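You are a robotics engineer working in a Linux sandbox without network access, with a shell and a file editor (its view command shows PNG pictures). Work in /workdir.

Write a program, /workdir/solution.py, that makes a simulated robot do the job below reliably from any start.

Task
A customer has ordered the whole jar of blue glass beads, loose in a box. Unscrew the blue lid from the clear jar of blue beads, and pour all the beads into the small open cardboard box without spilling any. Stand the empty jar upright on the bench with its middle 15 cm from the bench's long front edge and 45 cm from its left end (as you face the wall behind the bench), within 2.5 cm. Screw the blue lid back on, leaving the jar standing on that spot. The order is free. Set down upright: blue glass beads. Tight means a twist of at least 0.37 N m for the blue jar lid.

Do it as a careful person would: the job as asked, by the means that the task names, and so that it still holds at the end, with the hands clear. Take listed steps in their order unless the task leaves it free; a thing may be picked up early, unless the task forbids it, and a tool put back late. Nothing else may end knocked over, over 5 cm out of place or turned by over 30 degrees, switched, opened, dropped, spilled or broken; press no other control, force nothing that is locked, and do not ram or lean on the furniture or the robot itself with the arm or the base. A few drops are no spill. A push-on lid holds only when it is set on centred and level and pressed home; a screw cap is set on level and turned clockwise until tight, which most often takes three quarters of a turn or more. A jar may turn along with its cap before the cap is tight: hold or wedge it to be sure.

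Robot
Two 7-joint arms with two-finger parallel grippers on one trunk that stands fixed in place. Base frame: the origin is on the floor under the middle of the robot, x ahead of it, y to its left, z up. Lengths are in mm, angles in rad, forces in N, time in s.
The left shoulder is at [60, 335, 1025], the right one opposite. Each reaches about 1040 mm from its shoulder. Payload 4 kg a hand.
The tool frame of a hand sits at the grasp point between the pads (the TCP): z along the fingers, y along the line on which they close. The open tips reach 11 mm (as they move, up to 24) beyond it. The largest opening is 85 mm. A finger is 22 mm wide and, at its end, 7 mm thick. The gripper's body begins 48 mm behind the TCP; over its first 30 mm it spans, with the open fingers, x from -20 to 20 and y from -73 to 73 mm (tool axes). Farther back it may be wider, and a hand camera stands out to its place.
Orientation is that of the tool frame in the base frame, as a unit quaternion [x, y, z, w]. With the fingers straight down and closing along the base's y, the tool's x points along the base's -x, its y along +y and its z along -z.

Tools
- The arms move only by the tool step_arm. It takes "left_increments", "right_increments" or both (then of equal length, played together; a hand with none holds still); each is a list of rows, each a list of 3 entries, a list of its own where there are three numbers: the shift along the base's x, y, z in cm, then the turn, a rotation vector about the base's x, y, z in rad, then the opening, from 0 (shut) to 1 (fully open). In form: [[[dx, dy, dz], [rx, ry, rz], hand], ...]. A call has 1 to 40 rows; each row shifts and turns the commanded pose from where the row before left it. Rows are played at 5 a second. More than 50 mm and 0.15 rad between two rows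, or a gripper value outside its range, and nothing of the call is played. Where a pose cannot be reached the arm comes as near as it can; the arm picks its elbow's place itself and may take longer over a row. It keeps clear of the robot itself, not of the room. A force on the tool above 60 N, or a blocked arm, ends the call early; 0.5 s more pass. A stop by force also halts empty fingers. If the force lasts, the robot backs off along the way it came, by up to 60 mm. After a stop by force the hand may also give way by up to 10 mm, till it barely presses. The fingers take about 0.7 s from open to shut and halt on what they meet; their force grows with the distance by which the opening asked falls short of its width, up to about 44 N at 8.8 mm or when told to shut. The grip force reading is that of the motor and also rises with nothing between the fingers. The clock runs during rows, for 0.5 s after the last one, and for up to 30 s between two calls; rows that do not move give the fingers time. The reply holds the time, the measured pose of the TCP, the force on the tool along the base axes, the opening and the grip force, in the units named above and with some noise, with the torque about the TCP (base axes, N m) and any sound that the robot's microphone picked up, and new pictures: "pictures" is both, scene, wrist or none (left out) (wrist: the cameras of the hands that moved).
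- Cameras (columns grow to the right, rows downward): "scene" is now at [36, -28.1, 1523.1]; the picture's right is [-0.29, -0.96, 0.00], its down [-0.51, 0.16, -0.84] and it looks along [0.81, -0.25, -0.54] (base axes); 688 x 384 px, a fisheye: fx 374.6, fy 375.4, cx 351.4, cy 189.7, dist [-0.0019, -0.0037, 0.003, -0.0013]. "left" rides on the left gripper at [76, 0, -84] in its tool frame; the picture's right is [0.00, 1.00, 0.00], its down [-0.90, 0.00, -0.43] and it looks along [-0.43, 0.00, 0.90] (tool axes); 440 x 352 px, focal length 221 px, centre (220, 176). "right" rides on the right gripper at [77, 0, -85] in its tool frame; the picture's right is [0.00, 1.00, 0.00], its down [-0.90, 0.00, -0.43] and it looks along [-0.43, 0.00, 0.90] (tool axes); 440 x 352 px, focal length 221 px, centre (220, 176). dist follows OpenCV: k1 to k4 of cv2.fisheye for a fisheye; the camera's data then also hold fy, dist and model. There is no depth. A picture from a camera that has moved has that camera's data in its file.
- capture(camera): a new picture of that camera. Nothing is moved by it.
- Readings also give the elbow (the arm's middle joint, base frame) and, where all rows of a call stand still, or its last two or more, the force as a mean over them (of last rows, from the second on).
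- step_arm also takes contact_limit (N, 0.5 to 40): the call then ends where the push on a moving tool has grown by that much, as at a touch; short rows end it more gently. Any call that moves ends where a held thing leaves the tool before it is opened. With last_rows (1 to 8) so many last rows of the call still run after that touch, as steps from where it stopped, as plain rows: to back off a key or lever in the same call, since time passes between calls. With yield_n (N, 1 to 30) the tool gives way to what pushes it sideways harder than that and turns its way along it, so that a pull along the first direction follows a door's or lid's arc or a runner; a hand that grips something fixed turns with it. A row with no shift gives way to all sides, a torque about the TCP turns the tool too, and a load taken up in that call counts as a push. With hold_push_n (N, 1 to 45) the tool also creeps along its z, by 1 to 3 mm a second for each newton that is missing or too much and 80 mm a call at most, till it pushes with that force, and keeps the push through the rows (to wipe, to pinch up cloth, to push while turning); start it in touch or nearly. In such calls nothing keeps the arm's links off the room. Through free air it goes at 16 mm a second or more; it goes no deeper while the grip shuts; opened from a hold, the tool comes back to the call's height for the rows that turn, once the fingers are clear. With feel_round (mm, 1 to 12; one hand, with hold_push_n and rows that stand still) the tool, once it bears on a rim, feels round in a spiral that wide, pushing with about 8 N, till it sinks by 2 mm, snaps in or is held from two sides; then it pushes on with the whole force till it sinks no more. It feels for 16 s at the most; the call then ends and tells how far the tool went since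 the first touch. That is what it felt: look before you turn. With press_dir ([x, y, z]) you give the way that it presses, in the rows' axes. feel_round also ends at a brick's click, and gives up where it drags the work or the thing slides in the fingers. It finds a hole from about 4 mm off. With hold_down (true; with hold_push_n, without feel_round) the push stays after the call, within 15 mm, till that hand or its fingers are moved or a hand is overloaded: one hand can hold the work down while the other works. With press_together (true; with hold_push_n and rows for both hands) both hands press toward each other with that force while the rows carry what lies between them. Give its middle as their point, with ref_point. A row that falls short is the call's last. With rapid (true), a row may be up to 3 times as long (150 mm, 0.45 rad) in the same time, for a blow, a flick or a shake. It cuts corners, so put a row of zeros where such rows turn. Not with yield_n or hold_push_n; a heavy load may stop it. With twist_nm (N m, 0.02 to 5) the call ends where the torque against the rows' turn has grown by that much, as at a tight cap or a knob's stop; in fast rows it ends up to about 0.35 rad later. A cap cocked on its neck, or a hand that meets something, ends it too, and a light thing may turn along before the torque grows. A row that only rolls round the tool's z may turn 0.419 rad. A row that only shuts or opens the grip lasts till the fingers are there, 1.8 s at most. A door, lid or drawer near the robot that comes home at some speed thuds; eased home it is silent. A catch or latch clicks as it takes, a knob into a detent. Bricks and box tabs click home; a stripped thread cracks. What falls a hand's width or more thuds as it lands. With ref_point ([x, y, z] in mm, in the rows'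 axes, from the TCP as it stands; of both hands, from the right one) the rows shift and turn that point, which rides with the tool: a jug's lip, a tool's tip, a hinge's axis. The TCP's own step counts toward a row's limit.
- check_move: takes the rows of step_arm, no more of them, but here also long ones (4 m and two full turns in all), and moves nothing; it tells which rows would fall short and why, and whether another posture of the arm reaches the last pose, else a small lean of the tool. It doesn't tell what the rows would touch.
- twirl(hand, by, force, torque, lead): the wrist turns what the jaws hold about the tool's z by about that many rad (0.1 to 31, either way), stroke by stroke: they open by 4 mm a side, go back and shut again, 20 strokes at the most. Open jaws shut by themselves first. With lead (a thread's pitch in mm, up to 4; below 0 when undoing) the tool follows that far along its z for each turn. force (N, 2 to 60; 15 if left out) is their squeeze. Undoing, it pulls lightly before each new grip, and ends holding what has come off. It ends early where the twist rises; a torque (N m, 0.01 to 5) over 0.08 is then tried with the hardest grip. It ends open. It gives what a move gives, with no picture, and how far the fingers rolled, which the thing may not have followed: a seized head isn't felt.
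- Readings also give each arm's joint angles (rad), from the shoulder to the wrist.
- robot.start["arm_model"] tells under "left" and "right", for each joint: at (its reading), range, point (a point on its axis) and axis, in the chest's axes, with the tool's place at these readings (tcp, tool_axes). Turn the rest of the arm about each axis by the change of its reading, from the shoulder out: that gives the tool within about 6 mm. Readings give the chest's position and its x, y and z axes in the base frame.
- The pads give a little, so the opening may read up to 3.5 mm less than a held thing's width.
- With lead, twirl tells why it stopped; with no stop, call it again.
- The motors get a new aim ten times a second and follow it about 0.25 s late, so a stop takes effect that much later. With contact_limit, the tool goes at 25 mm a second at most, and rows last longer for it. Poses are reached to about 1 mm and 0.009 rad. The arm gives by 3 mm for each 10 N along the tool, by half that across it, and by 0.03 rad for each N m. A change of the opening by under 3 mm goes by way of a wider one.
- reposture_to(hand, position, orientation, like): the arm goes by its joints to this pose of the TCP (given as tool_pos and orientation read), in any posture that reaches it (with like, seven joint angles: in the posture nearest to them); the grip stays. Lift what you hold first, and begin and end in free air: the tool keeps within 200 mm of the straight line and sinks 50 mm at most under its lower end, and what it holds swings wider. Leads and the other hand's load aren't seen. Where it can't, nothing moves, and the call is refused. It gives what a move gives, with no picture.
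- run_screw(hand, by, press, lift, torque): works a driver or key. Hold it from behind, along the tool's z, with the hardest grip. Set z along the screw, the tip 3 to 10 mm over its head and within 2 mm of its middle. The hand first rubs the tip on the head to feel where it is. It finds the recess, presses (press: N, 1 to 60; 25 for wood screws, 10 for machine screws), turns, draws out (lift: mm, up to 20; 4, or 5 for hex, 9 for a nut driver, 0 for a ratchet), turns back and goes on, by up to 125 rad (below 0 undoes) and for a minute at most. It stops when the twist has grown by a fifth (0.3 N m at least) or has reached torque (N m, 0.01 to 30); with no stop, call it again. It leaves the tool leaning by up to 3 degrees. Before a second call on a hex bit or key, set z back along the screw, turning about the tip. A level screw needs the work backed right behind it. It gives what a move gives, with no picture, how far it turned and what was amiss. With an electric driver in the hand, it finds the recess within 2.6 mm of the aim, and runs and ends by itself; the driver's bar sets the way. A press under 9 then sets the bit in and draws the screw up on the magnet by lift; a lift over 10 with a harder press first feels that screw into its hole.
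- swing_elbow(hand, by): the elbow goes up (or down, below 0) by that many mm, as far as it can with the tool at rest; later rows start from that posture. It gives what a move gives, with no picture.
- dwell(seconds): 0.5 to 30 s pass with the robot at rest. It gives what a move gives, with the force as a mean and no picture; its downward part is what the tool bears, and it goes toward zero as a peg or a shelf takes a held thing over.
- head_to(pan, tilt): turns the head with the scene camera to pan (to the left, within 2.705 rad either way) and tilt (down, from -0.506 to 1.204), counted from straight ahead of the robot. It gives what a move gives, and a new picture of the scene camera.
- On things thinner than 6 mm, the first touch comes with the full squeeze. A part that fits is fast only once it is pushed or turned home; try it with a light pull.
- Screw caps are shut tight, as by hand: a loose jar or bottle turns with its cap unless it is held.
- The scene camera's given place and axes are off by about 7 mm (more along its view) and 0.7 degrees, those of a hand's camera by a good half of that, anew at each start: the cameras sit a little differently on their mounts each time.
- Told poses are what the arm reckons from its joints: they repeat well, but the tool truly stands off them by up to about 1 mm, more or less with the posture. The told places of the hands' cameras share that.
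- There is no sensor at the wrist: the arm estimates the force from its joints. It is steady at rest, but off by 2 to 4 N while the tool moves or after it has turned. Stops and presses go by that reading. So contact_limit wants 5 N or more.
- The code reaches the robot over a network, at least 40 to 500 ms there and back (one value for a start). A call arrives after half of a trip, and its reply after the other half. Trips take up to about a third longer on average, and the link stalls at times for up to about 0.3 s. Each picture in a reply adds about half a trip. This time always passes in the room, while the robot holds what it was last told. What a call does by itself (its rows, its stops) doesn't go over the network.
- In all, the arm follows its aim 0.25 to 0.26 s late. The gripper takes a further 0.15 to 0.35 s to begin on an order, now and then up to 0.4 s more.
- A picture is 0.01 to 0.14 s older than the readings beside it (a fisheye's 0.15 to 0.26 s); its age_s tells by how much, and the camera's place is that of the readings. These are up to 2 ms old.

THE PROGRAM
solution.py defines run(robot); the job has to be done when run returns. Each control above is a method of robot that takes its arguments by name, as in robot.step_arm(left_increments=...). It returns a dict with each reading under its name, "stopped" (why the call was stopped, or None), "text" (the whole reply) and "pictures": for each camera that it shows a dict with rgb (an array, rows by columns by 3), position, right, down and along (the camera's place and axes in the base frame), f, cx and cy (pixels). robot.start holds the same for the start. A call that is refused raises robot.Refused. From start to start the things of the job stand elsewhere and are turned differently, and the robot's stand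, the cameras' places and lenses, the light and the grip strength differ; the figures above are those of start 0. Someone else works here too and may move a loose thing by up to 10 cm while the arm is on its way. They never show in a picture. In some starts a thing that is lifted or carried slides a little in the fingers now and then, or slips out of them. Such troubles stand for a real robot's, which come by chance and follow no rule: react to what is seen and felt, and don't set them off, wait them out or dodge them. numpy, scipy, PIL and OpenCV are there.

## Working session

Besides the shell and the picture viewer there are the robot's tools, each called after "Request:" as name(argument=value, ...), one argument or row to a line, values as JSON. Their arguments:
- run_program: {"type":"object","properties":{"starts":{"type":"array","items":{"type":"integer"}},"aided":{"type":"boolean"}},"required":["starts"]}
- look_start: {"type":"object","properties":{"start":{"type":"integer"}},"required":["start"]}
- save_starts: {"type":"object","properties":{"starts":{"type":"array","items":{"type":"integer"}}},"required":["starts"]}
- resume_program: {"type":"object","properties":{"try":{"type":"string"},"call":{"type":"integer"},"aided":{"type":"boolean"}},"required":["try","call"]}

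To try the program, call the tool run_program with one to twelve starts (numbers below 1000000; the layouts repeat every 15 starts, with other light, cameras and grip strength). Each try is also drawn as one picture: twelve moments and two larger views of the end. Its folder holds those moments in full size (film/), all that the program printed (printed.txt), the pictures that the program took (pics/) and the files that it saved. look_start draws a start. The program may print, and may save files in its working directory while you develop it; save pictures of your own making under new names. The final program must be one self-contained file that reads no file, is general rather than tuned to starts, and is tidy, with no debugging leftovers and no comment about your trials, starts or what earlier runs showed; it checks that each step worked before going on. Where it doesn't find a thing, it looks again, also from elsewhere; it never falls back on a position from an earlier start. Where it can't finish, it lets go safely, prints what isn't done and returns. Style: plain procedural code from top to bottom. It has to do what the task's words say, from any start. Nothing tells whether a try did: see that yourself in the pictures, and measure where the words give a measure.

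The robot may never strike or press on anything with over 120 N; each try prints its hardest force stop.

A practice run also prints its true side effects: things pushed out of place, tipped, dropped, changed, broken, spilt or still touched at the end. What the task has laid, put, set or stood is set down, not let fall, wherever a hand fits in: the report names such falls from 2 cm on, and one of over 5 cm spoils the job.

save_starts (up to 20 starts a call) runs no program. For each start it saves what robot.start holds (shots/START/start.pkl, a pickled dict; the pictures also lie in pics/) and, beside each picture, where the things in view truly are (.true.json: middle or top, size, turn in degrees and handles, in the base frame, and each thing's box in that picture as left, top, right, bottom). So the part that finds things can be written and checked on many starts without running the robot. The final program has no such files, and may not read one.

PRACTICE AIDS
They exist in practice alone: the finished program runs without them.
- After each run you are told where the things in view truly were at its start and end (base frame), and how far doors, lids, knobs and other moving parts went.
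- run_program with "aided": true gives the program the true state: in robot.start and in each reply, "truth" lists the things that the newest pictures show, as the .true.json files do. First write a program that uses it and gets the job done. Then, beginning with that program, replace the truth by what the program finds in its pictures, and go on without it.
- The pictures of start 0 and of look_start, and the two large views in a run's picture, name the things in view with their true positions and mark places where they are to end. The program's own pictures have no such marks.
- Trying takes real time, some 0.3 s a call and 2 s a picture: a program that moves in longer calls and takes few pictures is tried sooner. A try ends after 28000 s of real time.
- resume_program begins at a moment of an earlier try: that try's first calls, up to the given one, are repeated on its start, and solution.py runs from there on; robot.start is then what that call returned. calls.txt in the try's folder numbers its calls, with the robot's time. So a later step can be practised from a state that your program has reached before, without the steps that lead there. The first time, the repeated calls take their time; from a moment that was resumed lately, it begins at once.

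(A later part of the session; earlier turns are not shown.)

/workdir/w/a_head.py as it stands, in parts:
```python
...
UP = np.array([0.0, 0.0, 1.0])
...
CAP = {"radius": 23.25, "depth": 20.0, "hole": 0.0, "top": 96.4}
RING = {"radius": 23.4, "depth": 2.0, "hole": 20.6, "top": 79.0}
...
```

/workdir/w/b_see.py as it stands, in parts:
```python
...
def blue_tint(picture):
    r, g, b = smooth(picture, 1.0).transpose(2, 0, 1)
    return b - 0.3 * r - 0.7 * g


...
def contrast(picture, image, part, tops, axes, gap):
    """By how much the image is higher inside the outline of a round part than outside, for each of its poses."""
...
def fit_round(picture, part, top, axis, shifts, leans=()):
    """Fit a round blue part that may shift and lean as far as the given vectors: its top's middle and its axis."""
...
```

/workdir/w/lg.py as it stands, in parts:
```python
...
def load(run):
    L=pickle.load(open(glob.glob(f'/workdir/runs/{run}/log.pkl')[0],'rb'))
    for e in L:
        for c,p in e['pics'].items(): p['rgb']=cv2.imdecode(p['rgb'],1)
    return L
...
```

```bash
cd /workdir; cat w/lt.py; cat w/lg.py; cat w/shim.py; cat w/t3.py; ls; ls runs 2>/dev/null | tail -20
```

```text
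import sys,re
# compact view of a run's log: lt.py RUN [from to]
L=open(f'/workdir/runs/{sys.argv[1]}/log.txt').read().split('\n')
a,b=(int(sys.argv[2]),int(sys.argv[3])) if len(sys.argv)>2 else (0,9999)
n=0
for l in L:
    m=re.match(r'#(\d+)',l)
    if m: n=int(m.group(1))
    if not a<=n<=b or ' capture ' in l: continue
    l=l.replace('step_arm ','').replace('>travel>glide','>tr').replace('>glide','>gl').replace(', ',',')
    l=re.sub(r' F\[[^\]]*\]',lambda m:m.group(0) if 'STOP' in l or 'hold_push' in l or 'contact' in l else '',l)
    l=re.sub(r'(w[\d.]+)/[\d.]+',r'\1',l); l=re.sub(r' B\[.*','',l); l=re.sub(r' +',' ',l)
    l=re.sub(r'(\w+>)+(\w+>\w+>\w+)',r'\2',l)
    print(l[:230])

import pickle,cv2,numpy as np,glob,sys
def load(run):
    L=pickle.load(open(glob.glob(f'/workdir/runs/{run}/log.pkl')[0],'rb'))
    for e in L:
        for c,p in e['pics'].items(): p['rgb']=cv2.imdecode(p['rgb'],1)
    return L
def show(ims,cols,sc=1,out='/workdir/w/a.png'):
    o=[]
    for t,im in ims:
        W,H=int(440*sc),int(352*sc)
        if im.ndim==2: im=np.dstack([im]*3)
        s=min(W/im.shape[1],H/im.shape[0]); im=cv2.resize(np.ascontiguousarray(im[:,:,::-1]),None,fx=s,fy=s,interpolation=cv2.INTER_CUBIC if s>1 else cv2.INTER_AREA)
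        c=np.zeros((H,W,3),np.uint8); c[:im.shape[0],:im.shape[1]]=im[:H,:W]
        cv2.putText(c,str(t),(3,14),0,0.5,(0,255,255),1); o.append(c)
    while len(o)%cols: o.append(o[0]*0)
    cv2.imwrite(out,np.vstack([np.hstack(o[i:i+cols]) for i in range(0,len(o),cols)]))
if __name__=='__main__':
    L=load(sys.argv[1]); ns=[int(x) for x in sys.argv[4:]]
    show([(f"{e['n']} {c}",p['rgb']) for e in L if e['n'] in ns for c,p in e['pics'].items()],int(sys.argv[2]),float(sys.argv[3]))


# ---------------------------------------------------------------- development logging
import pickle as _pk
_inner = run
class _Log:
    def __init__(s, robot):
        s.r = robot; s.start = robot.start; s.Refused = robot.Refused; s.n = 0; np.set_printoptions(suppress=True); s.log = []; s.f = open('log.txt', 'a'); globals()['dbg'] = lambda *a: (s.f.write('   ' + ' '.join(str(np.round(x, 2)) if isinstance(x, (np.ndarray, float)) else str(x) for x in a) + '\n'), s.f.flush())
        s.rec('start', {}, robot.start)
    def rec(s, name, kw, r):
        import traceback
        where = '>'.join(f.name for f in traceback.extract_stack() if f.filename == __file__ and f.name not in ('rec', 'call', 'run', '__init__', 'follow'))
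        tr = {}
        for x in r.get('truth', []) or []:
            if x['name'] in ('blue bead jar', 'blue jar lid', 'gift box', 'bench front strip'): tr[x['name']] = x
        hands = [h for h in ('left', 'right') if h + '_increments' in kw or kw.get('hand') == h]
        line = f"#{s.n} {r.get('t')} {name} {where} " + ' '.join(f'{k}={v}' for k, v in kw.items() if 'increments' not in k and k not in ('pictures', 'orientation', 'like', 'position', 'hand'))
        for h in hands:
            if h + '_tool_pos' in r: line += f" | {h[0]} {r[h+'_tool_pos']} F{r[h+'_ft_force']} w{r[h+'_grip_width']}/{r[h+'_grip_force']}"
        if r.get('stopped'): line += ' STOP ' + r['stopped']
        for l in r.get('text', '').split('\n'):
            if not l.startswith(('t:', 'chest', 'head', 'left', 'right', 'stopped', 'pictures')) and l.strip() and name != 'capture': line += ' ; ' + l[:200]
        for k, n in (('blue bead jar', 'J'), ('blue jar lid', 'L'), ('gift box', 'B')):
            if k in tr: line += f" {n}{[int(v) for v in tr[k]['centre']]}/{int(tr[k]['yaw'])}/{tr[k]['tilt']}"
        s.f.write(line + '\n'); s.f.flush()
        s.log.append(dict(n=s.n, name=name, where=where, truth=tr, pics=r.get('pictures') or {}, r={k: v for k, v in r.items() if k not in ('pictures', 'truth', 'arm_model')}))
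        s.n += 1
    def __getattr__(s, name):
        def call(**kw):
            r = getattr(s.r, name)(**kw); s.rec(name, kw, r); return r
        return call
def run(robot):
    L = _Log(robot)
    try: _inner(L)
    finally:
        for e in L.log:
            e['pics'] = {c: {**p, 'rgb': cv2.imencode('.png', np.ascontiguousarray(p['rgb']))[1]} for c, p in e['pics'].items()}
        _pk.dump(L.log, open('log.pkl', 'wb'))
import sys,os,time; sys.path.insert(0,'/workdir/w')
from lg import *
for f in ('a_head','b_see'): exec(open(f'/workdir/w/{f}.py').read())
np.set_printoptions(precision=1,suppress=True,linewidth=200)
D=[]
def dbg(*a): D.append(a)
if __name__=='__main__':
  for r in sorted(glob.glob('/workdir/runs/009*')):
    L=load(os.path.basename(r)); t=L[-1]['truth']; B=np.array(t['gift box']['centre'][:2]); J=np.array(L[15]['truth']['blue bead jar']['centre'][:2])
    st=[e['truth']['bench front strip']['top'] for e in L if 'bench front strip' in e['truth']][0]; C=np.array([st[0]-130,st[1]+950])
    o=r[-2:]; t0=time.time()
    for n in (3,7):
        c=find_corner(L[n]['pics']['left']); o+=f' C{c[0]-C}{np.degrees(c[1]):.1f}' if c else ' Cnone'
    x=find_box(L[4]['pics']['right'],np.array([C[0]+150,-130]),400); o+=f' B{x-B}'
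    for n,c,re in ((3,'left',350),(4,'right',350),(5,'scene',350),(11,'right',130),(13,'right',130),(15,'right',130)):
        x=find_round(L[n]['pics'][c],CAP,J+[20,-15],re); o+=f' | {D[-1][1]:.2f} {x[:2]-J}' if x is not None else f' | {D[-1][1]:.2f} none'
    print(o,round(time.time()-t0,1))
pics
runs
shots
solution.py
start0
w
009_start15
009_start17
009_start18
009_start20
009_start21
009_start22
009_start23
009_start24
009_start26
009_start27
009_start28
009_start29
010_start30
010_start34
011_start31
011_start32
011_start33
011_start35
011_start40
011_start43
```

```bash
cd /workdir; python3 w/lt.py 011_start33 60 150
```

```text
 fit 0.955365 [693.08 291.99 855.97] [ 0. 0. 57.3]
 trim right [-0.05 -0.62 0.67]
#61 91.5 hold_on_work_spot>grip_jar>tr | r [649.7,252.5,839.2] w85.1 J[691,292,806]/10/0 L[691,292,849]/10/0
 fit 0.96030504 [692.24 293.72 856.44] [ 0. 0. 57.3]
 jar [692.26 293.75] [692.34 293.8 ]
#63 93.3 hold_on_work_spot>grip_jar>tr | r [671.6,274.0,821.6] w85.1 J[691,292,806]/10/0 L[691,292,849]/10/0
 fit 0.9261874 [692.63 293.7 856.42] [ 0. 0. 57.3]
 jar [692.64 293.71] [692.26 293.75]
#65 95.5 hold_on_work_spot>grip_jar>tr | r [691.1,295.0,817.3] w85.1 J[691,292,806]/10/0 L[691,292,849]/10/0
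 fit 1.0 [695.3 292.75 857.78] [ 0. 0. 57.3]
 jar [697.34 294.78] [692.64 293.71]
#67 97.0 hold_on_work_spot>grip_jar>tr | r [698.2,294.4,816.0] w85.1 J[691,292,806]/10/0 L[691,292,849]/10/0
#68 98.8 hold_on_work_spot>grip_jar>set_fingers | r [698.3,294.3,816.5] w55.2 J[691,293,807]/10/1 L[690,294,849]/10/1
 fit 0.9955143 [693.77 294.35 858.01] [ 0. 0. 57.3]
 trim right [-1.67 2.62 4.05]
#70 100.1 unscrew>watch_jar>gl | l [698.3,370.7,889.3] w85.1 J[691,293,807]/10/1 L[690,294,849]/10/1
 fit 0.97676456 [690.4 295.78 856.86] [ 0. 0. 57.3]
#72 101.9 unscrew>undo_lid>set_fingers | l [698.2,370.8,889.6] w68.1 J[691,293,807]/10/1 L[690,294,849]/10/1
#73 103.7 unscrew>undo_lid>tr | l [690.1,296.3,889.1] w68.1 J[691,293,807]/10/1 L[690,294,849]/10/1
#74 105.6 undo_lid>left_to_height>gl contact_limit=10 | l [690.2,296.3,862.9] F[0.3,0.2,-1.3] w68.1 J[691,293,807]/10/1 L[690,294,849]/10/1
#75 142.5 twirl unscrew>undo_lid>twirl force=30 by=-12.0 lead=-3.0 | l [688.2,294.1,873.2] F[1.2,-2.9,-5.2] w46.7 STOP it has come off its thread and is still held ; fingers rolled: -7.697 ; strokes: 4 J[690,293,807]/10/1 L[689,29
#76 143.7 watch_jar>left_to_height>gl | l [688.2,294.3,890.3] w46.7 J[690,293,807]/10/1 L[689,293,875]/93/0
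#77 145.7 unscrew>watch_jar>gl | l [698.6,370.7,889.6] w46.7 J[690,293,807]/10/1 L[699,369,875]/93/0
#78 154.1 unscrew>watch_jar>turn_wrist | l [698.2,371.1,889.8] w46.7 J[690,293,807]/10/1 L[698,371,875]/-168/1
 fit 0.9019629 [689.82 295.98 839.41] [ 0. 0. 57.3]
 fit 0.89662933 [698.6 372.66 882.2 ] [-0.09 2.99 57.22]
 fit 0.8758081 [698.69 372.61 881.58] [-0.08 0.08 57.3 ]
 lid [-1.52 -0.48 8.22] [ -0. -0. -57.3]
#81 155.7 park_lid>left_to_height>gl | l [698.3,370.9,889.9] w46.7 J[690,293,807]/10/1 L[698,371,875]/-167/1
#82 157.5 empty_jar>park_lid>gl | l [683.9,450.2,889.9] w46.7 J[690,294,807]/10/1 L[684,450,875]/-167/1
#83 159.7 park_lid>left_to_height>gl | l [683.3,449.9,795.6] w46.7 J[690,293,807]/10/1 L[684,450,781]/-167/1
#84 161.5 empty_jar>release>set_fingers | r [697.7,294.3,816.8] w85.1 J[690,293,806]/10/0 L[684,450,781]/-167/1
#85 163.5 empty_jar>withdraw>tr | r [656.2,252.4,844.5] w85.1 J[690,293,806]/10/0 L[684,450,781]/-167/1
#86 165.0 empty_jar>withdraw>tr | r [628.9,224.8,897.2] w85.1 J[690,293,806]/10/0 L[684,450,782]/-167/1
#87 168.6 empty_jar>sight_box>tr | r [657.3,-234.3,970.5] w85.1 J[690,293,806]/10/0 L[684,450,781]/-167/1
 box 0.6538803 [ 789.24 -214.46]
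#89 172.6 hold_on_work_spot>grip_jar>tr | r [628.4,224.3,896.2] w85.1 J[690,293,806]/10/0 L[684,450,781]/-167/1
 fit 0.86494017 [693.2 295.3 836.17] [ 0. 0. 57.3]
 jar [692.42 294.53] [698.44 294.44]
#91 174.6 hold_on_work_spot>grip_jar>tr | r [650.4,251.1,838.6] w85.1 J[690,293,806]/10/0 L[684,450,781]/-167/1
 fit 0.9357964 [695.19 294.52 835.71] [ 0. 0. 57.3]
 jar [693.59 292.91] [692.42 294.53]
#93 176.3 hold_on_work_spot>grip_jar>tr | r [673.5,270.9,821.7] w85.1 J[690,293,806]/10/0 L[684,450,781]/-167/1
 fit 0.8760101 [695.39 294.2 835.77] [ 0. 0. 57.3]
 jar [693.81 292.62] [693.59 292.91]
#95 178.2 hold_on_work_spot>grip_jar>tr | r [693.1,290.2,804.2] w85.1 J[690,293,806]/10/0 L[684,450,781]/-167/1
 fit 0.9615685 [697.97 293.98 837.01] [ 0. 0. 57.3]
 jar [696.02 292.04] [693.81 292.62]
#97 179.5 hold_on_work_spot>grip_jar>tr | r [695.2,289.3,804.4] w85.1 J[690,293,806]/10/0 L[684,450,781]/-167/1
#98 181.7 hold_on_work_spot>grip_jar>set_fingers | r [695.1,289.3,804.5] w55.2 J[691,292,806]/9/0 L[684,450,781]/-167/1
 fit 0.96470386 [699.15 293.17 836.84] [ 0. 0. 57.3]
 trim right [-0.08 2.6 0.72]
#100 183.4 pour>carry>gl | r [695.9,289.0,818.3] w55.2 J[692,292,821]/9/0 L[684,450,781]/-167/1
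 fit 0.9608456 [697.55 290.48 853.46] [ 0.34 0.27 57.3 ]
 fit 0.96119326 [697.66 290.59 853.3 ] [ 0.09 0.02 57.3 ]
 held [-42.86 0.19 10.2 ] [ 56.36 -0.14 -10.32]
#102 185.9 pour>carry>gl | r [714.0,193.5,843.1] w55.2 J[711,196,846]/3/0 L[684,450,781]/-167/1
 fit 0.968555 [715.94 194.9 877.89] [ 0.48 0.3 57.3 ]
 fit 0.9687729 [716.08 195.02 877.73] [ 0.21 0.08 57.3 ]
 held [-43.2 0.19 10.4 ] [ 56.36 -0.14 -10.32]
#104 188.5 pour>carry>gl | r [732.9,97.6,843.3] w55.2 J[731,100,846]/-3/0 L[684,450,781]/-167/1
 fit 0.9460274 [734.64 98.77 878.28] [ 0.38 0.47 57.3 ]
 fit 0.9452652 [734.83 98.89 878.06] [-0.07 0.18 57.3 ]
 held [-43.1 0.19 10.23] [ 56.36 -0.14 -10.32]
#106 191.1 pour>carry>gl | r [751.4,2.2,843.8] w55.2 J[750,5,846]/-10/0 L[684,450,781]/-167/1
 fit 0.9498645 [753.58 3.31 878.67] [ 0.36 0.41 57.3 ]
 fit 0.9507699 [753.77 3.39 878.48] [ 0.09 0.28 57.3 ]
 held [-43.13 0.19 10.47] [ 56.36 -0.14 -10.32]
#108 193.7 pour>carry>gl | r [769.5,-93.7,843.6] w55.2 J[768,-91,846]/-17/0 L[684,450,781]/-167/1
 fit 0.894492 [771.54 -93.15 878.91] [ 0.36 0.04 57.3 ]
 fit 0.8949421 [771.77 -93.07 878.69] [-0.03 -0.09 57.3 ]
 held [-42.77 0.19 10.26] [ 56.36 -0.14 -10.32]
#110 197.5 empty_jar>pour>gl | r [749.0,-110.0,875.1] w55.2 J[748,-108,879]/-63/50 L[684,450,781]/-167/1
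 box 0.43830276 [ 788.48 -216.4 ]
 fit 0.68477803 [ 754.65 -137.03 898.54] [ 11.35 -43.49 35.54]
 fit 0.6790282 [ 756.7 -135.78 894.98] [ 9.61 -42.9 36.75]
 held [-44.43 0.19 10.9 ] [ 56.36 -0.14 -10.32]
#113 200.0 pour>roll_to>gl | r [774.0,-147.9,843.8] w54.5 J[773,-148,844]/-34/58 L[684,450,781]/-167/1
#114 202.2 empty_jar>pour>roll_to | r [786.0,-148.1,839.4] w54.5 J[785,-149,839]/-17/81 L[684,450,781]/-167/1
 fit 0.6822356 [ 786.63 -182.19 844.87] [ 2.25 -56.59 8.72]
 fit 0.6794232 [ 786.94 -181.88 844.69] [ 1.9 -56.58 8.87]
 held [-44.09 0.19 7.9 ] [ 56.36 -0.14 -10.32]
#116 211.2 empty_jar>pour | r [807.0,-175.0,845.8] w54.5 J[805,-175,842]/46/126 L[684,450,781]/-167/1
#117 217.4 empty_jar>pour | r [807.1,-199.6,871.3] w54.5 J[804,-198,866]/52/150 L[684,450,781]/-168/1
#118 218.2 pour>roll_to>gl | r [807.0,-199.6,870.9] w54.5 J[804,-198,866]/52/150 L[684,450,781]/-168/1
#119 224.0 empty_jar>pour>roll_to | r [769.5,-153.1,846.6] w54.1 J[768,-153,848]/-40/44 L[684,450,781]/-168/1
 fit 0.80063057 [ 777.1 -177.18 872.14] [ 14.04 -38.27 40.27]
 fit 0.82969314 [ 777.69 -176.67 871.4 ] [ 13.34 -38.29 40.48]
 held [-43.1 0.19 7.9 ] [ 56.36 -0.14 -10.32]
 fit 0.8088457 [ 777.24 -177.11 872.02] [ 14.08 -38.27 40.26]
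 fit 0.83452797 [ 777.76 -176.65 871.35] [ 13.34 -38.29 40.48]
 held [-43.12 0.19 7.99] [ 56.36 -0.14 -10.32]
#122 227.3 empty_jar>pour>gl | r [772.5,-93.0,845.2] w53.6 J[768,-92,845]/-26/1 L[684,450,781]/-168/1
 fit 0.9546499 [770.72 -93.72 877.71] [-0.83 -0.33 57.29]
 fit 0.9524034 [770.36 -93.84 878.13] [ 0.12 -0. 57.3 ]
 held [-45.74 0.2 5.98] [ 56.36 -0.14 -10.32]
#124 228.8 pour>carry>gl | r [773.5,-92.1,844.0] w53.6 J[769,-90,844]/-26/1 L[684,450,781]/-168/1
 fit 0.90890104 [771.16 -93.05 877.14] [-0.18 -0.18 57.3 ]
 fit 0.9057814 [771.09 -93.08 877.28] [ 0.13 -0.08 57.3 ]
 held [-45.46 0.19 5.63] [ 56.36 -0.14 -10.32]
#126 231.4 pour>carry>gl | r [755.7,4.7,844.6] w53.6 J[751,6,845]/-18/1 L[684,450,781]/-168/1
 fit 0.9917431 [754.19 3.91 876.96] [-0.76 -0.31 57.29]
 fit 0.9902595 [753.86 3.75 877.41] [ 0.06 0.09 57.3 ]
 held [-45.82 0.2 6.24] [ 56.36 -0.14 -10.32]
#128 234.0 pour>carry>gl | r [737.9,100.5,845.4] w53.6 J[733,101,845]/-12/1 L[684,450,781]/-168/1
 fit 0.9986037 [736.2 99.4 877.93] [-0.61 -0.24 57.3 ]
 fit 0.9982155 [736.05 99.31 878.17] [ 0.01 0.16 57.3 ]
 held [-45.89 0.2 6.12] [ 56.36 -0.14 -10.32]
#130 236.6 pour>carry>gl | r [720.1,196.0,845.3] w53.6 J[715,196,845]/-6/1 L[684,450,781]/-168/1
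 fit 0.98410654 [719.01 195. 877.98] [-0.31 -0.27 57.3 ]
 fit 0.98260987 [718.76 194.81 878.37] [ 0.25 0.18 57.3 ]
 held [-45.55 0.19 6.34] [ 56.36 -0.14 -10.32]
#132 239.2 pour>carry>gl | r [701.5,292.4,819.7] w53.6 J[693,290,818]/0/1 L[684,450,781]/-168/1
 fit 0.99882394 [698.62 289.45 851.65] [ 1.32 1.27 57.27]
 fit 0.9887064 [699.15 289.97 850.91] [ 0.06 0.04 57.3 ]
 held [-47.62 0.2 5.25] [ 56.36 -0.14 -10.32]
#134 241.0 pour>set_down>gl contact_limit=10 | r [703.4,293.2,808.1] F[-0.6,-0.1,0.2] w53.6 J[695,291,807]/0/1 L[684,450,781]/-168/1
 fit 0.99920976 [700.41 290.07 840.07] [ 1.2 1.03 57.28]
 fit 0.98993635 [700.92 290.57 839.33] [-0.03 -0.17 57.3 ]
 held [-47.62 0.2 5.13] [ 56.36 -0.14 -10.32]
#136 243.2 set_down>release>set_fingers | r [703.3,293.2,807.3] w85.1 J[694,290,806]/0/0 L[684,450,781]/-168/1
#137 244.4 hold_on_work_spot>grip_jar>tr | r [701.3,290.4,816.6] w85.1 J[694,290,806]/0/0 L[684,450,781]/-168/1
 fit 0.9999622 [700.16 288.8 840.22] [ 0. 0. 57.3]
 jar [701.98 290.57] [700.96 290.81]
#139 246.6 hold_on_work_spot>grip_jar>set_fingers | r [701.1,290.5,816.6] w53.6 J[694,291,807]/0/0 L[684,450,781]/-168/1
 fit 0.9906484 [700.13 289.36 840.16] [ 0. 0. 57.3]
 trim right [-1.23 2.41 3.14]
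 fit 0.89394873 [684.09 451.09 789.55] [-0.09 3.48 57.19]
 fit 0.87396395 [684.04 451.17 788.34] [-0.08 0.08 57.3 ]
 lid [-1.08 -0.73 7.56] [ -0. -0. -57.3]
#142 249.6 watch_jar>left_to_height>gl | l [683.6,450.0,890.6] w46.7 J[694,291,807]/0/0 L[684,450,876]/-168/1
#143 251.6 empty_jar>watch_jar>gl | l [702.0,367.6,890.8] w46.7 J[694,290,807]/0/0 L[702,367,876]/-168/1
 beads 254
#145 252.8 park_lid>left_to_height>gl | l [702.0,367.6,890.8] w46.7 J[694,291,807]/0/0 L[702,367,876]/-168/1
#146 254.6 empty_jar>park_lid>gl | l [683.8,450.1,890.4] w46.7 J[694,291,807]/0/0 L[684,450,875]/-168/1
#147 256.8 park_lid>left_to_height>gl | l [684.2,449.9,796.1] w46.7 J[694,290,807]/0/0 L[684,450,781]/-168/1
#148 258.6 empty_jar>release>set_fingers | r [701.1,290.5,816.6] w85.1 J[694,290,806]/0/0 L[684,450,782]/-168/1
#149 259.8 hold_on_work_spot>grip_jar>tr | r [700.7,290.6,804.1] w85.1 J[694,290,806]/0/0 L[684,450,782]/-168/1
 fit 1.0 [701.38 290.98 838.01] [ 0. 0. 57.3]
 jar [700.4 290.04] [701.73 291.19]
```

```bash
cd /workdir; cat > w/t4.py <<'E'
from t3 import *
for r in sorted(glob.glob('/workdir/runs/01[01]*')):
    L=load(os.path.basename(r)); print(os.path.basename(r))
    o=[]
    for e in L:
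        t=e['truth'].get('blue bead jar')
        if not t: continue
        for h in ('left','right'):
            w=e['r'].get(h+'_grip_width')
            if w and 50<w<57 and e['name']=='step_arm':
                P=np.array(e['r'][h+'_tool_pos']);F=Rotation.from_quat(e['r'][h+'_orientation']).as_matrix()
                d=(np.array(t['centre'])-P)@F
                o.append((e['n'],h[0],w,d))
    for x in o[::5][:9]: print('  ',x)
print(t)
E
cd w; python3 t4.py
```

```text
010_start30
   (19, 'l', 55.2, array([-0.7,  0.3, -0.5]))
   (54, 'r', 54.5, array([ 2.3, -0.2,  3.6]))
   (71, 'r', 54.1, array([-10.3,   0.2,   0.1]))
   (77, 'r', 54.1, array([-9.6,  0.1, -0.1]))
   (100, 'r', 53.6, array([2.3, 0.8, 1.9]))
   (110, 'r', 53.6, array([3.3, 0.3, 2.2]))
   (116, 'r', 53.6, array([3.1, 0.4, 2.4]))
   (131, 'r', 53.6, array([-9.8,  0.2,  2. ]))
   (140, 'r', 53.6, array([-9.8,  0.2,  1.9]))
010_start34
   (19, 'l', 54.4, array([-0.1, -0.3,  1.5]))
   (57, 'r', 55.0, array([-9.6, -0.5,  0.5]))
   (63, 'r', 55.0, array([-9.9, -0.5,  0.5]))
   (86, 'r', 55.0, array([3. , 0.4, 0.8]))
   (96, 'r', 55.0, array([ 2.8, -0.5,  1.4]))
   (102, 'r', 55.0, array([3.2, 0. , 0.9]))
   (118, 'r', 55.0, array([-10.4,   0. ,   0.5]))
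   (127, 'r', 55.0, array([-10.3,   0. ,   0.6]))
   (134, 'r', 53.8, array([-9.3, -0.3, -1.9]))
011_start31
   (17, 'l', 55.4, array([ 0.6, -0. ,  2.9]))
   (53, 'r', 54.1, array([-9.9,  0.1, -4.3]))
   (61, 'r', 53.5, array([-10.9,   0.2,  -3.7]))
   (68, 'r', 53.5, array([-11. ,   0.2,  -3.7]))
   (90, 'r', 53.5, array([ 2.4, -0.2, -0.1]))
   (99, 'r', 53.5, array([ 2.6, -0. ,  0.4]))
   (108, 'r', 53.5, array([ 1.9, -0.3, -0.4]))
   (122, 'r', 53.5, array([-9.8,  0.7, -2.7]))
   (131, 'r', 53.5, array([-9.8,  0.2, -2. ]))
011_start32
   (17, 'l', 55.1, array([2.6, 0. , 5.3]))
   (52, 'r', 54.1, array([-10.2,   0.5,   0.2]))
   (60, 'r', 54.1, array([-10.2,   0.1,   0.4]))
   (67, 'r', 54.1, array([-10.1,   0.1,   0.3]))
   (89, 'r', 54.1, array([2.1, 0.3, 1.8]))
   (98, 'r', 54.1, array([ 1.8, -0.5,  1.9]))
   (107, 'r', 54.1, array([1.8, 0.7, 1.9]))
   (121, 'r', 53.6, array([-11.1,   0.3,   0.6]))
   (130, 'r', 53.6, array([-11. ,   0.3,   0.8]))
011_start33
   (17, 'l', 53.6, array([-1.5,  0.5, -2. ]))
   (32, 'l', 54.1, array([-1.7,  1. , -1.7]))
   (68, 'r', 55.2, array([-9.5, -4.2, -6.1]))
   (76, 'r', 55.2, array([-9.8, -4.6, -6.3]))
   (83, 'r', 55.2, array([-9.9, -4.5, -6.4]))
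   (106, 'r', 55.2, array([ 2.2, -3.1, -0.4]))
   (116, 'r', 54.5, array([ 2.9,  3.2, -0.5]))
   (124, 'r', 53.6, array([-0.7, -3.4, -3.5]))
   (134, 'r', 53.6, array([-2.4, -4.3, -7.2]))
011_start35
   (17, 'l', 54.3, array([-1.6, -0.6, -2.3]))
   (52, 'r', 55.2, array([-10.1,   0.5,  -0.7]))
   (60, 'r', 55.2, array([-11. ,   0.6,  -0.8]))
   (67, 'r', 55.2, array([-11. ,   0.6,  -0.8]))
   (89, 'r', 55.2, array([ 1.6, -0.1, -0.5]))
   (99, 'r', 55.2, array([ 2.4,  0. , -0.8]))
   (107, 'r', 55.2, array([ 1.7, -0.3, -0. ]))
   (117, 'r', 55.2, array([ 1.9,  0.4, -0.7]))
   (131, 'r', 55.2, array([-9.7, -0.2, -0.6]))
011_start40
   (17, 'l', 55.6, array([-1.5,  0.8, -1.5]))
   (52, 'r', 54.1, array([-9.6,  0.1, -1.4]))
   (60, 'r', 53.6, array([-9.5,  0.3, -0.8]))
   (67, 'r', 53.6, array([-9.5,  0.2, -0.8]))
   (89, 'r', 53.6, array([ 2.4, -0.3,  0.3]))
   (97, 'r', 53.6, array([ 1. , -1.2,  0.3]))
   (107, 'r', 53.6, array([3.3, 1.1, 0.1]))
   (121, 'r', 53.6, array([-9.7,  1.5, -0.3]))
   (130, 'r', 53.6, array([-10.3,   0.6,  -0.8]))
011_start43
   (17, 'l', 55.2, array([-0.7,  0.4,  0.1]))
   (53, 'r', 54.5, array([-10.3,   0.6,  -1.4]))
   (61, 'r', 54.5, array([-11. ,  -0.1,  -1.2]))
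   (68, 'r', 54.5, array([-11.1,   0.7,  -1.8]))
   (90, 'r', 54.5, array([4. , 0.3, 1.8]))
   (100, 'r', 54.5, array([3.7, 0.8, 2. ]))
   (108, 'r', 54.5, array([3.9, 0.2, 2.3]))
   (118, 'r', 54.5, array([3.4, 0.4, 2.3]))
   (131, 'r', 54.1, array([-9.2,  0.5, -1.4]))
{'name': 'blue bead jar', 'centre': [745.0, 289.0, 806.0], 'size': [56.0, 56.0, 93.0], 'yaw': 119.0, 'tilt': 0, 'foot_top_z': [760.0, 853.0]}
```

```bash
cd /workdir; python3 w/lt.py 011_start33 0 60 | grep -v '^ fit'; python3 w/lg.py 011_start33 3 1 71 79 144
```

```text
#0 0.0 start J[767,12,806]/-12/0
#1 8.2 reposture_to survey>unfold | l [500.1,299.6,1059.8] w85.1 J[767,12,806]/-12/0 L[767,12,849]/-12/0
#2 20.4 reposture_to survey>unfold | r [499.8,-130.1,1059.8] w85.1 J[767,12,806]/-12/0 L[767,12,849]/-12/0
#3 21.4 search>go_ready>tr | l [500.1,299.7,1060.1] w85.1 J[767,12,806]/-12/0 L[767,12,849]/-12/0
 bench [599. 550.2] 0.0
#5 23.5 search>go_ready>tr | r [499.9,-130.1,1059.9] w85.1 J[767,12,806]/-12/0 L[767,12,849]/-12/0
 box 0.57522404 [ 788.25 -210.67]
#7 26.5 search>go_ready>tr | l [500.1,299.7,1060.1] w85.1 J[767,12,806]/-12/0 L[767,12,849]/-12/0
#9 31.0 bring_jar>grip_jar>tr | l [683.3,50.4,896.2] w85.1 J[767,12,806]/-12/0 L[767,12,849]/-12/0
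 jar [772.64 12.93] [772.45 9.91]
#11 32.9 bring_jar>grip_jar>tr | l [719.6,36.5,838.4] w85.1 J[767,12,806]/-12/0 L[767,12,849]/-12/0
 jar [773.1 12.25] [772.64 12.93]
#13 34.5 bring_jar>grip_jar>tr | l [747.7,23.9,820.8] w85.1 J[767,12,806]/-12/0 L[767,12,849]/-12/0
 jar [772.87 12.87] [773.1 12.25]
#15 36.2 bring_jar>grip_jar>tr | l [770.3,13.5,806.0] w85.1 J[767,12,806]/-12/0 L[767,12,849]/-12/0
 jar [773.06 12.68] [772.87 12.87]
#17 38.4 bring_jar>grip_jar>set_fingers | l [770.5,13.4,806.3] w53.6 J[768,14,806]/-10/0 L[768,14,849]/-10/0
 trim left [ 1.29 2.27 -2.73]
#19 40.0 bring_jar>carry>gl | l [770.8,12.5,819.8] w53.6 J[768,13,820]/-10/0 L[768,13,862]/-10/0
 held [-38.97 -0.11 25.58] [ 49.66 0.06 -28.59]
#21 42.5 bring_jar>carry>gl | l [746.0,105.2,821.0] w54.5 J[749,104,807]/-5/1 L[749,104,849]/-5/1
 held [-47.22 -0.12 35.21] [ 49.66 0.06 -28.59]
#23 43.8 bring_jar>set_down>gl contact_limit=10 | l [746.0,105.1,820.9] F[-1.4,0.1,7.0] w54.5 J[749,104,807]/-5/1 L[749,104,849]/-5/1
 held [-47.22 -0.12 35.21] [ 49.66 0.06 -28.59]
#25 45.0 bring_jar>set_down>gl contact_limit=10 | l [747.1,105.4,821.0] F[-2.7,0.7,10.7] w54.5 J[750,104,807]/-5/1 L[750,104,849]/-5/1
 held [-47.87 -0.12 36.29] [ 49.66 0.06 -28.59]
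#27 47.8 set_down>release>set_fingers | l [746.9,105.5,821.0] w85.1 J[749,103,806]/-5/0 L[749,103,849]/-5/0
 jar [754.48 102.21] [754.3 103.22]
#29 49.2 bring_jar>grip_jar>tr | l [752.5,102.6,799.4] w85.1 J[749,103,806]/-5/0 L[749,103,849]/-5/0
#30 50.2 bring_jar>grip_jar>tr | l [751.5,103.0,806.4] w85.1 J[749,103,806]/-5/0 L[749,103,849]/-5/0
 jar [754.53 102.37] [754.48 102.21]
#32 52.5 bring_jar>grip_jar>set_fingers | l [751.5,103.2,806.6] w54.1 J[749,103,806]/-5/0 L[749,103,849]/-5/0
 trim left [ 1.26 2.51 -2.65]
#34 54.1 bring_jar>carry>gl | l [751.3,103.5,821.0] w54.1 J[749,104,821]/-5/0 L[749,104,863]/-5/0
 held [-39.09 0.02 26.07] [ 49.77 -0.01 -28.4 ]
#36 56.6 bring_jar>carry>gl | l [723.5,197.2,820.6] w54.1 J[721,197,820]/2/0 L[721,197,863]/2/0
 held [-39.3 0.02 26.06] [ 49.77 -0.01 -28.4 ]
#38 59.1 bring_jar>carry>gl | l [694.6,291.3,820.9] w54.1 J[692,291,821]/10/0 L[692,291,863]/10/0
 held [-39.09 0.02 26.09] [ 49.77 -0.01 -28.4 ]
#40 60.8 bring_jar>set_down>gl contact_limit=10 | l [693.6,292.3,806.9] F[0.3,0.9,5.7] w54.1 J[691,292,807]/10/0 L[691,292,849]/10/0
 held [-45.62 0.02 16.72] [ 54.44 -0.01 -17.89]
#42 62.9 set_down>release>set_fingers | l [693.6,292.3,805.8] w85.1 J[691,292,806]/10/0 L[691,292,849]/10/0
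 jar [696.54 291.75] [685.55 292.82]
#44 65.0 fetch_jar>withdraw>tr | l [637.1,296.7,842.9] w85.1 J[691,292,806]/10/0 L[691,292,849]/10/0
#45 66.5 fetch_jar>withdraw>tr | l [597.7,299.3,895.5] w85.1 J[691,292,806]/10/0 L[691,292,849]/10/0
#46 70.1 fetch_jar>tr | l [676.3,292.4,923.9] w85.1 J[691,292,806]/10/0 L[691,292,849]/10/0
#47 71.1 fetch_jar>calibrate_left>tr | l [696.1,292.1,904.7] w85.1 J[691,292,806]/10/0 L[691,292,849]/10/0
#48 74.7 fetch_jar>calibrate_left>turn_wrist | l [696.0,292.8,904.2] w85.1 J[691,292,806]/10/0 L[691,292,849]/10/0
#50 78.5 fetch_jar>calibrate_left>turn_wrist | l [696.0,292.4,904.2] w85.1 J[691,292,806]/10/0 L[691,292,849]/10/0
#52 82.3 fetch_jar>calibrate_left>turn_wrist | l [696.3,292.5,904.1] w85.1 J[691,292,806]/10/0 L[691,292,849]/10/0
 trim left [-1.58 2.33 -6.93]
#54 84.0 fetch_jar>calibrate_right>tr | l [692.1,370.5,889.6] w85.1 J[691,292,806]/10/0 L[691,292,849]/10/0
#55 88.2 fetch_jar>calibrate_right>tr | r [622.7,226.1,897.2] w85.1 J[691,292,806]/10/0 L[691,292,849]/10/0
 trim right [-0.81 1.18 0.22]
#58 90.0 fetch_jar>calibrate_right>tr | r [649.2,252.7,838.9] w85.1 J[691,292,806]/10/0 L[691,292,849]/10/0
 trim right [-0.05 -0.62 0.67]
```

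View /workdir/w/a.png

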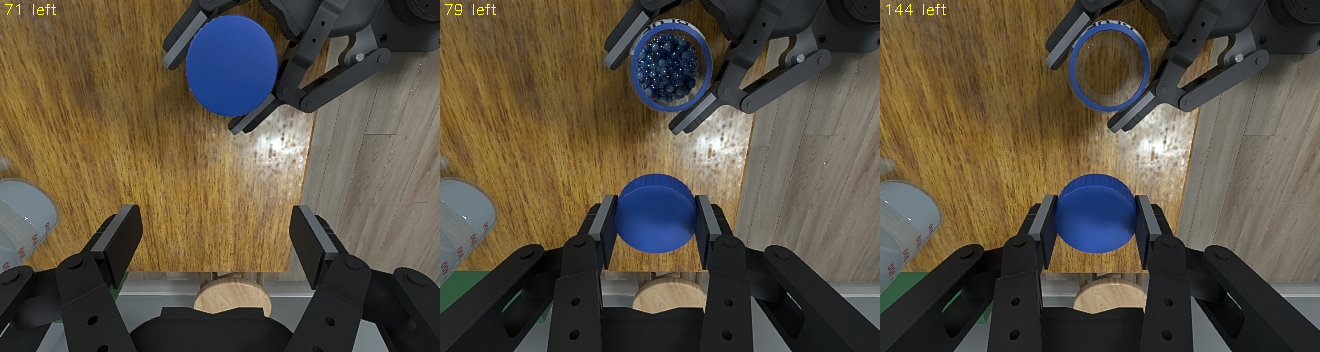

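```bash
cd /workdir/w; cat > t5.py <<'E'
from t3 import *
# lean gain: true prior vs wrong prior
def score(p,part,top,axis): return contrast(p,blue_tint(p),part,top[None],axis[None],1.2)[0]
rows=[]
for r in sorted(glob.glob('/workdir/runs/01[01]*')):
    L=load(os.path.basename(r)); k=0
    for e in L:
        if e['name']=='capture' and e['where'].endswith('feel_jar>look'):
            t=e['truth'].get('blue bead jar')
            if not t or t['tilt']>2: continue
            k+=1
            h,p=list(e['pics'].items())[0]; p=dict(p); p['position']=np.array(p['position'],float)
            part=CAP if 'fetch' in e['where'] else RING
            if part is RING and k%3: continue
            F=Rotation.from_quat(e['r'][h+'_orientation']).as_matrix()
            out=[]
            for err in (0,0.17,-0.17):
                axis=Rotation.from_rotvec(err*F[:,1]).apply(UP); ahead=np.cross(axis,F[:,1])
                foot=np.array(t['centre'])-46.5*UP
                top,ax=fit_round(p,part,foot+(part['top']-12)*axis,axis,[24*axis,12*ahead,3*F[:,1]],[0.25*ahead])
                if top is None: out.append('none'); continue
                t2,a2=fit_round(p,part,top,axis,[6*axis,6*ahead,3*F[:,1]])
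                if t2 is None: out.append('none2'); continue
                out.append(f"lean {np.degrees(np.arcsin(ax@np.cross(UP,F[:,1]))):5.1f} gain {score(p,part,top,ax)/score(p,part,t2,a2):.3f}")
            print(os.path.basename(r)[-2:],e['n'],h[0],'CAP' if part is CAP else 'RING',' | '.join(out))
E
python3 t5.py 2>&1 | awk 'NR%1==0' | head -90
```

```text
Traceback (most recent call last):
  File "/workdir/w/t5.py", line 15, in <module>
    F=Rotation.from_quat(e['r'][h+'_orientation']).as_matrix()
                         ~~~~~~^^^^^^^^^^^^^^^^^^
KeyError: 'left_orientation'
```

```bash
cd /workdir/w; sed -i "s/    for e in L:/    for e in L:\n        if 'left_orientation' in e['r']: last=e['r']/; s/e\['r'\]\[h+'_orientation'\]/last[h+'_orientation']/" t5.py; python3 t5.py 2>&1 | head -90
```

```text
30 26 l RING none | none | none
30 59 r RING none | none | none
30 101 r RING lean  -0.1 gain 1.001 | none2 | none2
30 119 r RING lean   0.0 gain 1.000 | none2 | none2
30 234 r RING lean   0.3 gain 1.001 | none2 | none2
34 26 l RING none | none | none
34 89 r RING lean  -0.8 gain 1.008 | lean  -0.7 gain 2.050 | none2
34 107 r RING lean  -0.1 gain 1.001 | lean  -0.2 gain 1.753 | none2
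31 20 l CAP lean   1.7 gain 0.996 | lean   0.8 gain 1.310 | lean  11.3 gain 1.005
31 22 l CAP lean   0.8 gain 0.999 | lean   0.8 gain 1.272 | lean  10.5 gain 1.003
31 24 l CAP lean  -0.1 gain 1.000 | lean  -6.7 gain 1.097 | lean  11.1 gain 0.995
31 26 l CAP lean   0.4 gain 1.001 | lean   0.3 gain 1.261 | lean  10.9 gain 0.997
31 87 r RING lean   1.5 gain 1.040 | none2 | none
31 105 r RING lean   0.9 gain 1.015 | none2 | none
31 111 r RING lean   0.7 gain 1.008 | none2 | none2
31 219 r RING lean   0.5 gain 1.010 | none2 | none2
32 20 l CAP lean   0.3 gain 1.001 | lean  -0.9 gain 1.328 | lean  11.4 gain 1.004
32 22 l CAP lean  -1.0 gain 1.015 | lean  -2.2 gain 1.249 | lean  11.4 gain 1.032
32 24 l CAP lean  -0.9 gain 1.018 | lean  -0.9 gain 1.313 | lean  11.0 gain 1.002
32 26 l CAP none | lean  -1.1 gain 1.282 | lean  11.0 gain 1.005
32 86 r RING lean   0.2 gain 0.999 | none2 | none
32 104 r RING lean  -0.5 gain 1.003 | none2 | none
32 110 r RING lean   0.1 gain 0.999 | none2 | none
32 219 r RING lean   0.1 gain 1.001 | none2 | none
33 20 l CAP lean   0.8 gain 1.002 | none | none2
33 22 l CAP none | lean  -1.3 gain 1.151 | none2
33 24 l CAP lean  -0.6 gain 1.020 | lean  -0.9 gain 1.150 | none2
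33 26 l CAP lean  -1.2 gain 1.003 | lean -15.1 gain 0.935 | none2
33 35 l CAP lean   0.7 gain 1.000 | lean   0.0 gain 1.208 | none2
33 37 l CAP lean   0.7 gain 1.001 | none | none2
33 39 l CAP lean  -0.9 gain 0.998 | lean  -0.3 gain 1.190 | lean  11.9 gain 1.009
33 41 l CAP lean   0.8 gain 0.998 | lean   0.1 gain 1.210 | lean  12.4 gain 1.015
33 101 r RING lean   0.5 gain 1.003 | none2 | none2
33 107 r RING lean   0.5 gain 1.005 | none2 | none2
33 125 r RING lean  -1.0 gain 1.012 | lean  -1.0 gain 1.737 | none2
33 131 r RING lean  -0.5 gain 1.004 | lean  -0.5 gain 1.772 | none2
33 154 r RING lean   0.7 gain 1.004 | lean   0.5 gain 1.984 | none2
33 160 r RING lean   0.6 gain 1.004 | none | none2
33 214 r RING lean   0.0 gain 1.000 | lean   0.0 gain 1.933 | none2
33 220 r RING lean  -0.1 gain 1.000 | lean  -0.0 gain 1.761 | none2
33 237 r RING lean   0.1 gain 1.001 | none | none2
33 243 r RING lean   0.2 gain 1.001 | none | none2
33 270 r RING lean   0.1 gain 1.001 | none | none2
33 289 r RING lean  -1.1 gain 1.001 | none | none2
33 295 r RING lean   0.1 gain 1.001 | none | lean  -0.1 gain 1.797
33 320 r RING lean   0.5 gain 1.002 | none | none2
33 339 r RING lean  -1.2 gain 1.040 | none2 | none2
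33 345 r RING lean  -1.3 gain 1.034 | none2 | none2
33 351 r RING lean   0.1 gain 0.999 | none | none2
35 20 l CAP none | lean  -1.1 gain 1.238 | none
35 22 l CAP none | lean   0.2 gain 1.236 | lean   0.1 gain 1.243
35 24 l CAP none | lean  -0.8 gain 1.247 | lean  -5.1 gain 1.185
35 26 l CAP none | none | lean   9.3 gain 0.999
35 86 r RING lean   0.4 gain 1.003 | none2 | none2
35 92 r RING lean   0.7 gain 1.004 | none2 | none2
35 110 r RING lean   0.2 gain 1.002 | none2 | none2
35 116 r RING lean   0.5 gain 1.003 | none | none2
40 20 l CAP lean  -1.5 gain 1.013 | lean -14.5 gain 0.906 | lean  10.2 gain 1.000
40 22 l CAP lean  -0.5 gain 1.018 | lean  -0.5 gain 1.240 | lean  11.6 gain 1.001
40 24 l CAP none | lean  -0.5 gain 1.222 | lean   9.7 gain 0.995
40 26 l CAP lean  -0.5 gain 1.019 | none | lean  -0.6 gain 1.247
40 86 r RING lean   0.1 gain 1.001 | none2 | none2
40 104 r RING lean  -0.1 gain 1.000 | none2 | none
40 110 r RING lean   0.1 gain 1.001 | none2 | none
43 20 l CAP lean  10.6 gain 0.786 | none | lean  10.6 gain 1.000
43 22 l CAP lean  -0.5 gain 1.004 | none | lean   9.7 gain 1.000
43 24 l CAP lean  -1.0 gain 0.997 | none | none2
43 26 l CAP lean   0.1 gain 0.999 | lean   0.3 gain 1.291 | none2
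43 87 r RING lean   0.7 gain 1.013 | none | none2
43 93 r RING lean   0.7 gain 1.010 | none2 | none2
43 111 r RING lean   0.8 gain 1.009 | none | none2
43 117 r RING lean   0.4 gain 1.004 | none2 | none2
43 123 r RING lean   0.9 gain 1.014 | none | none2
```

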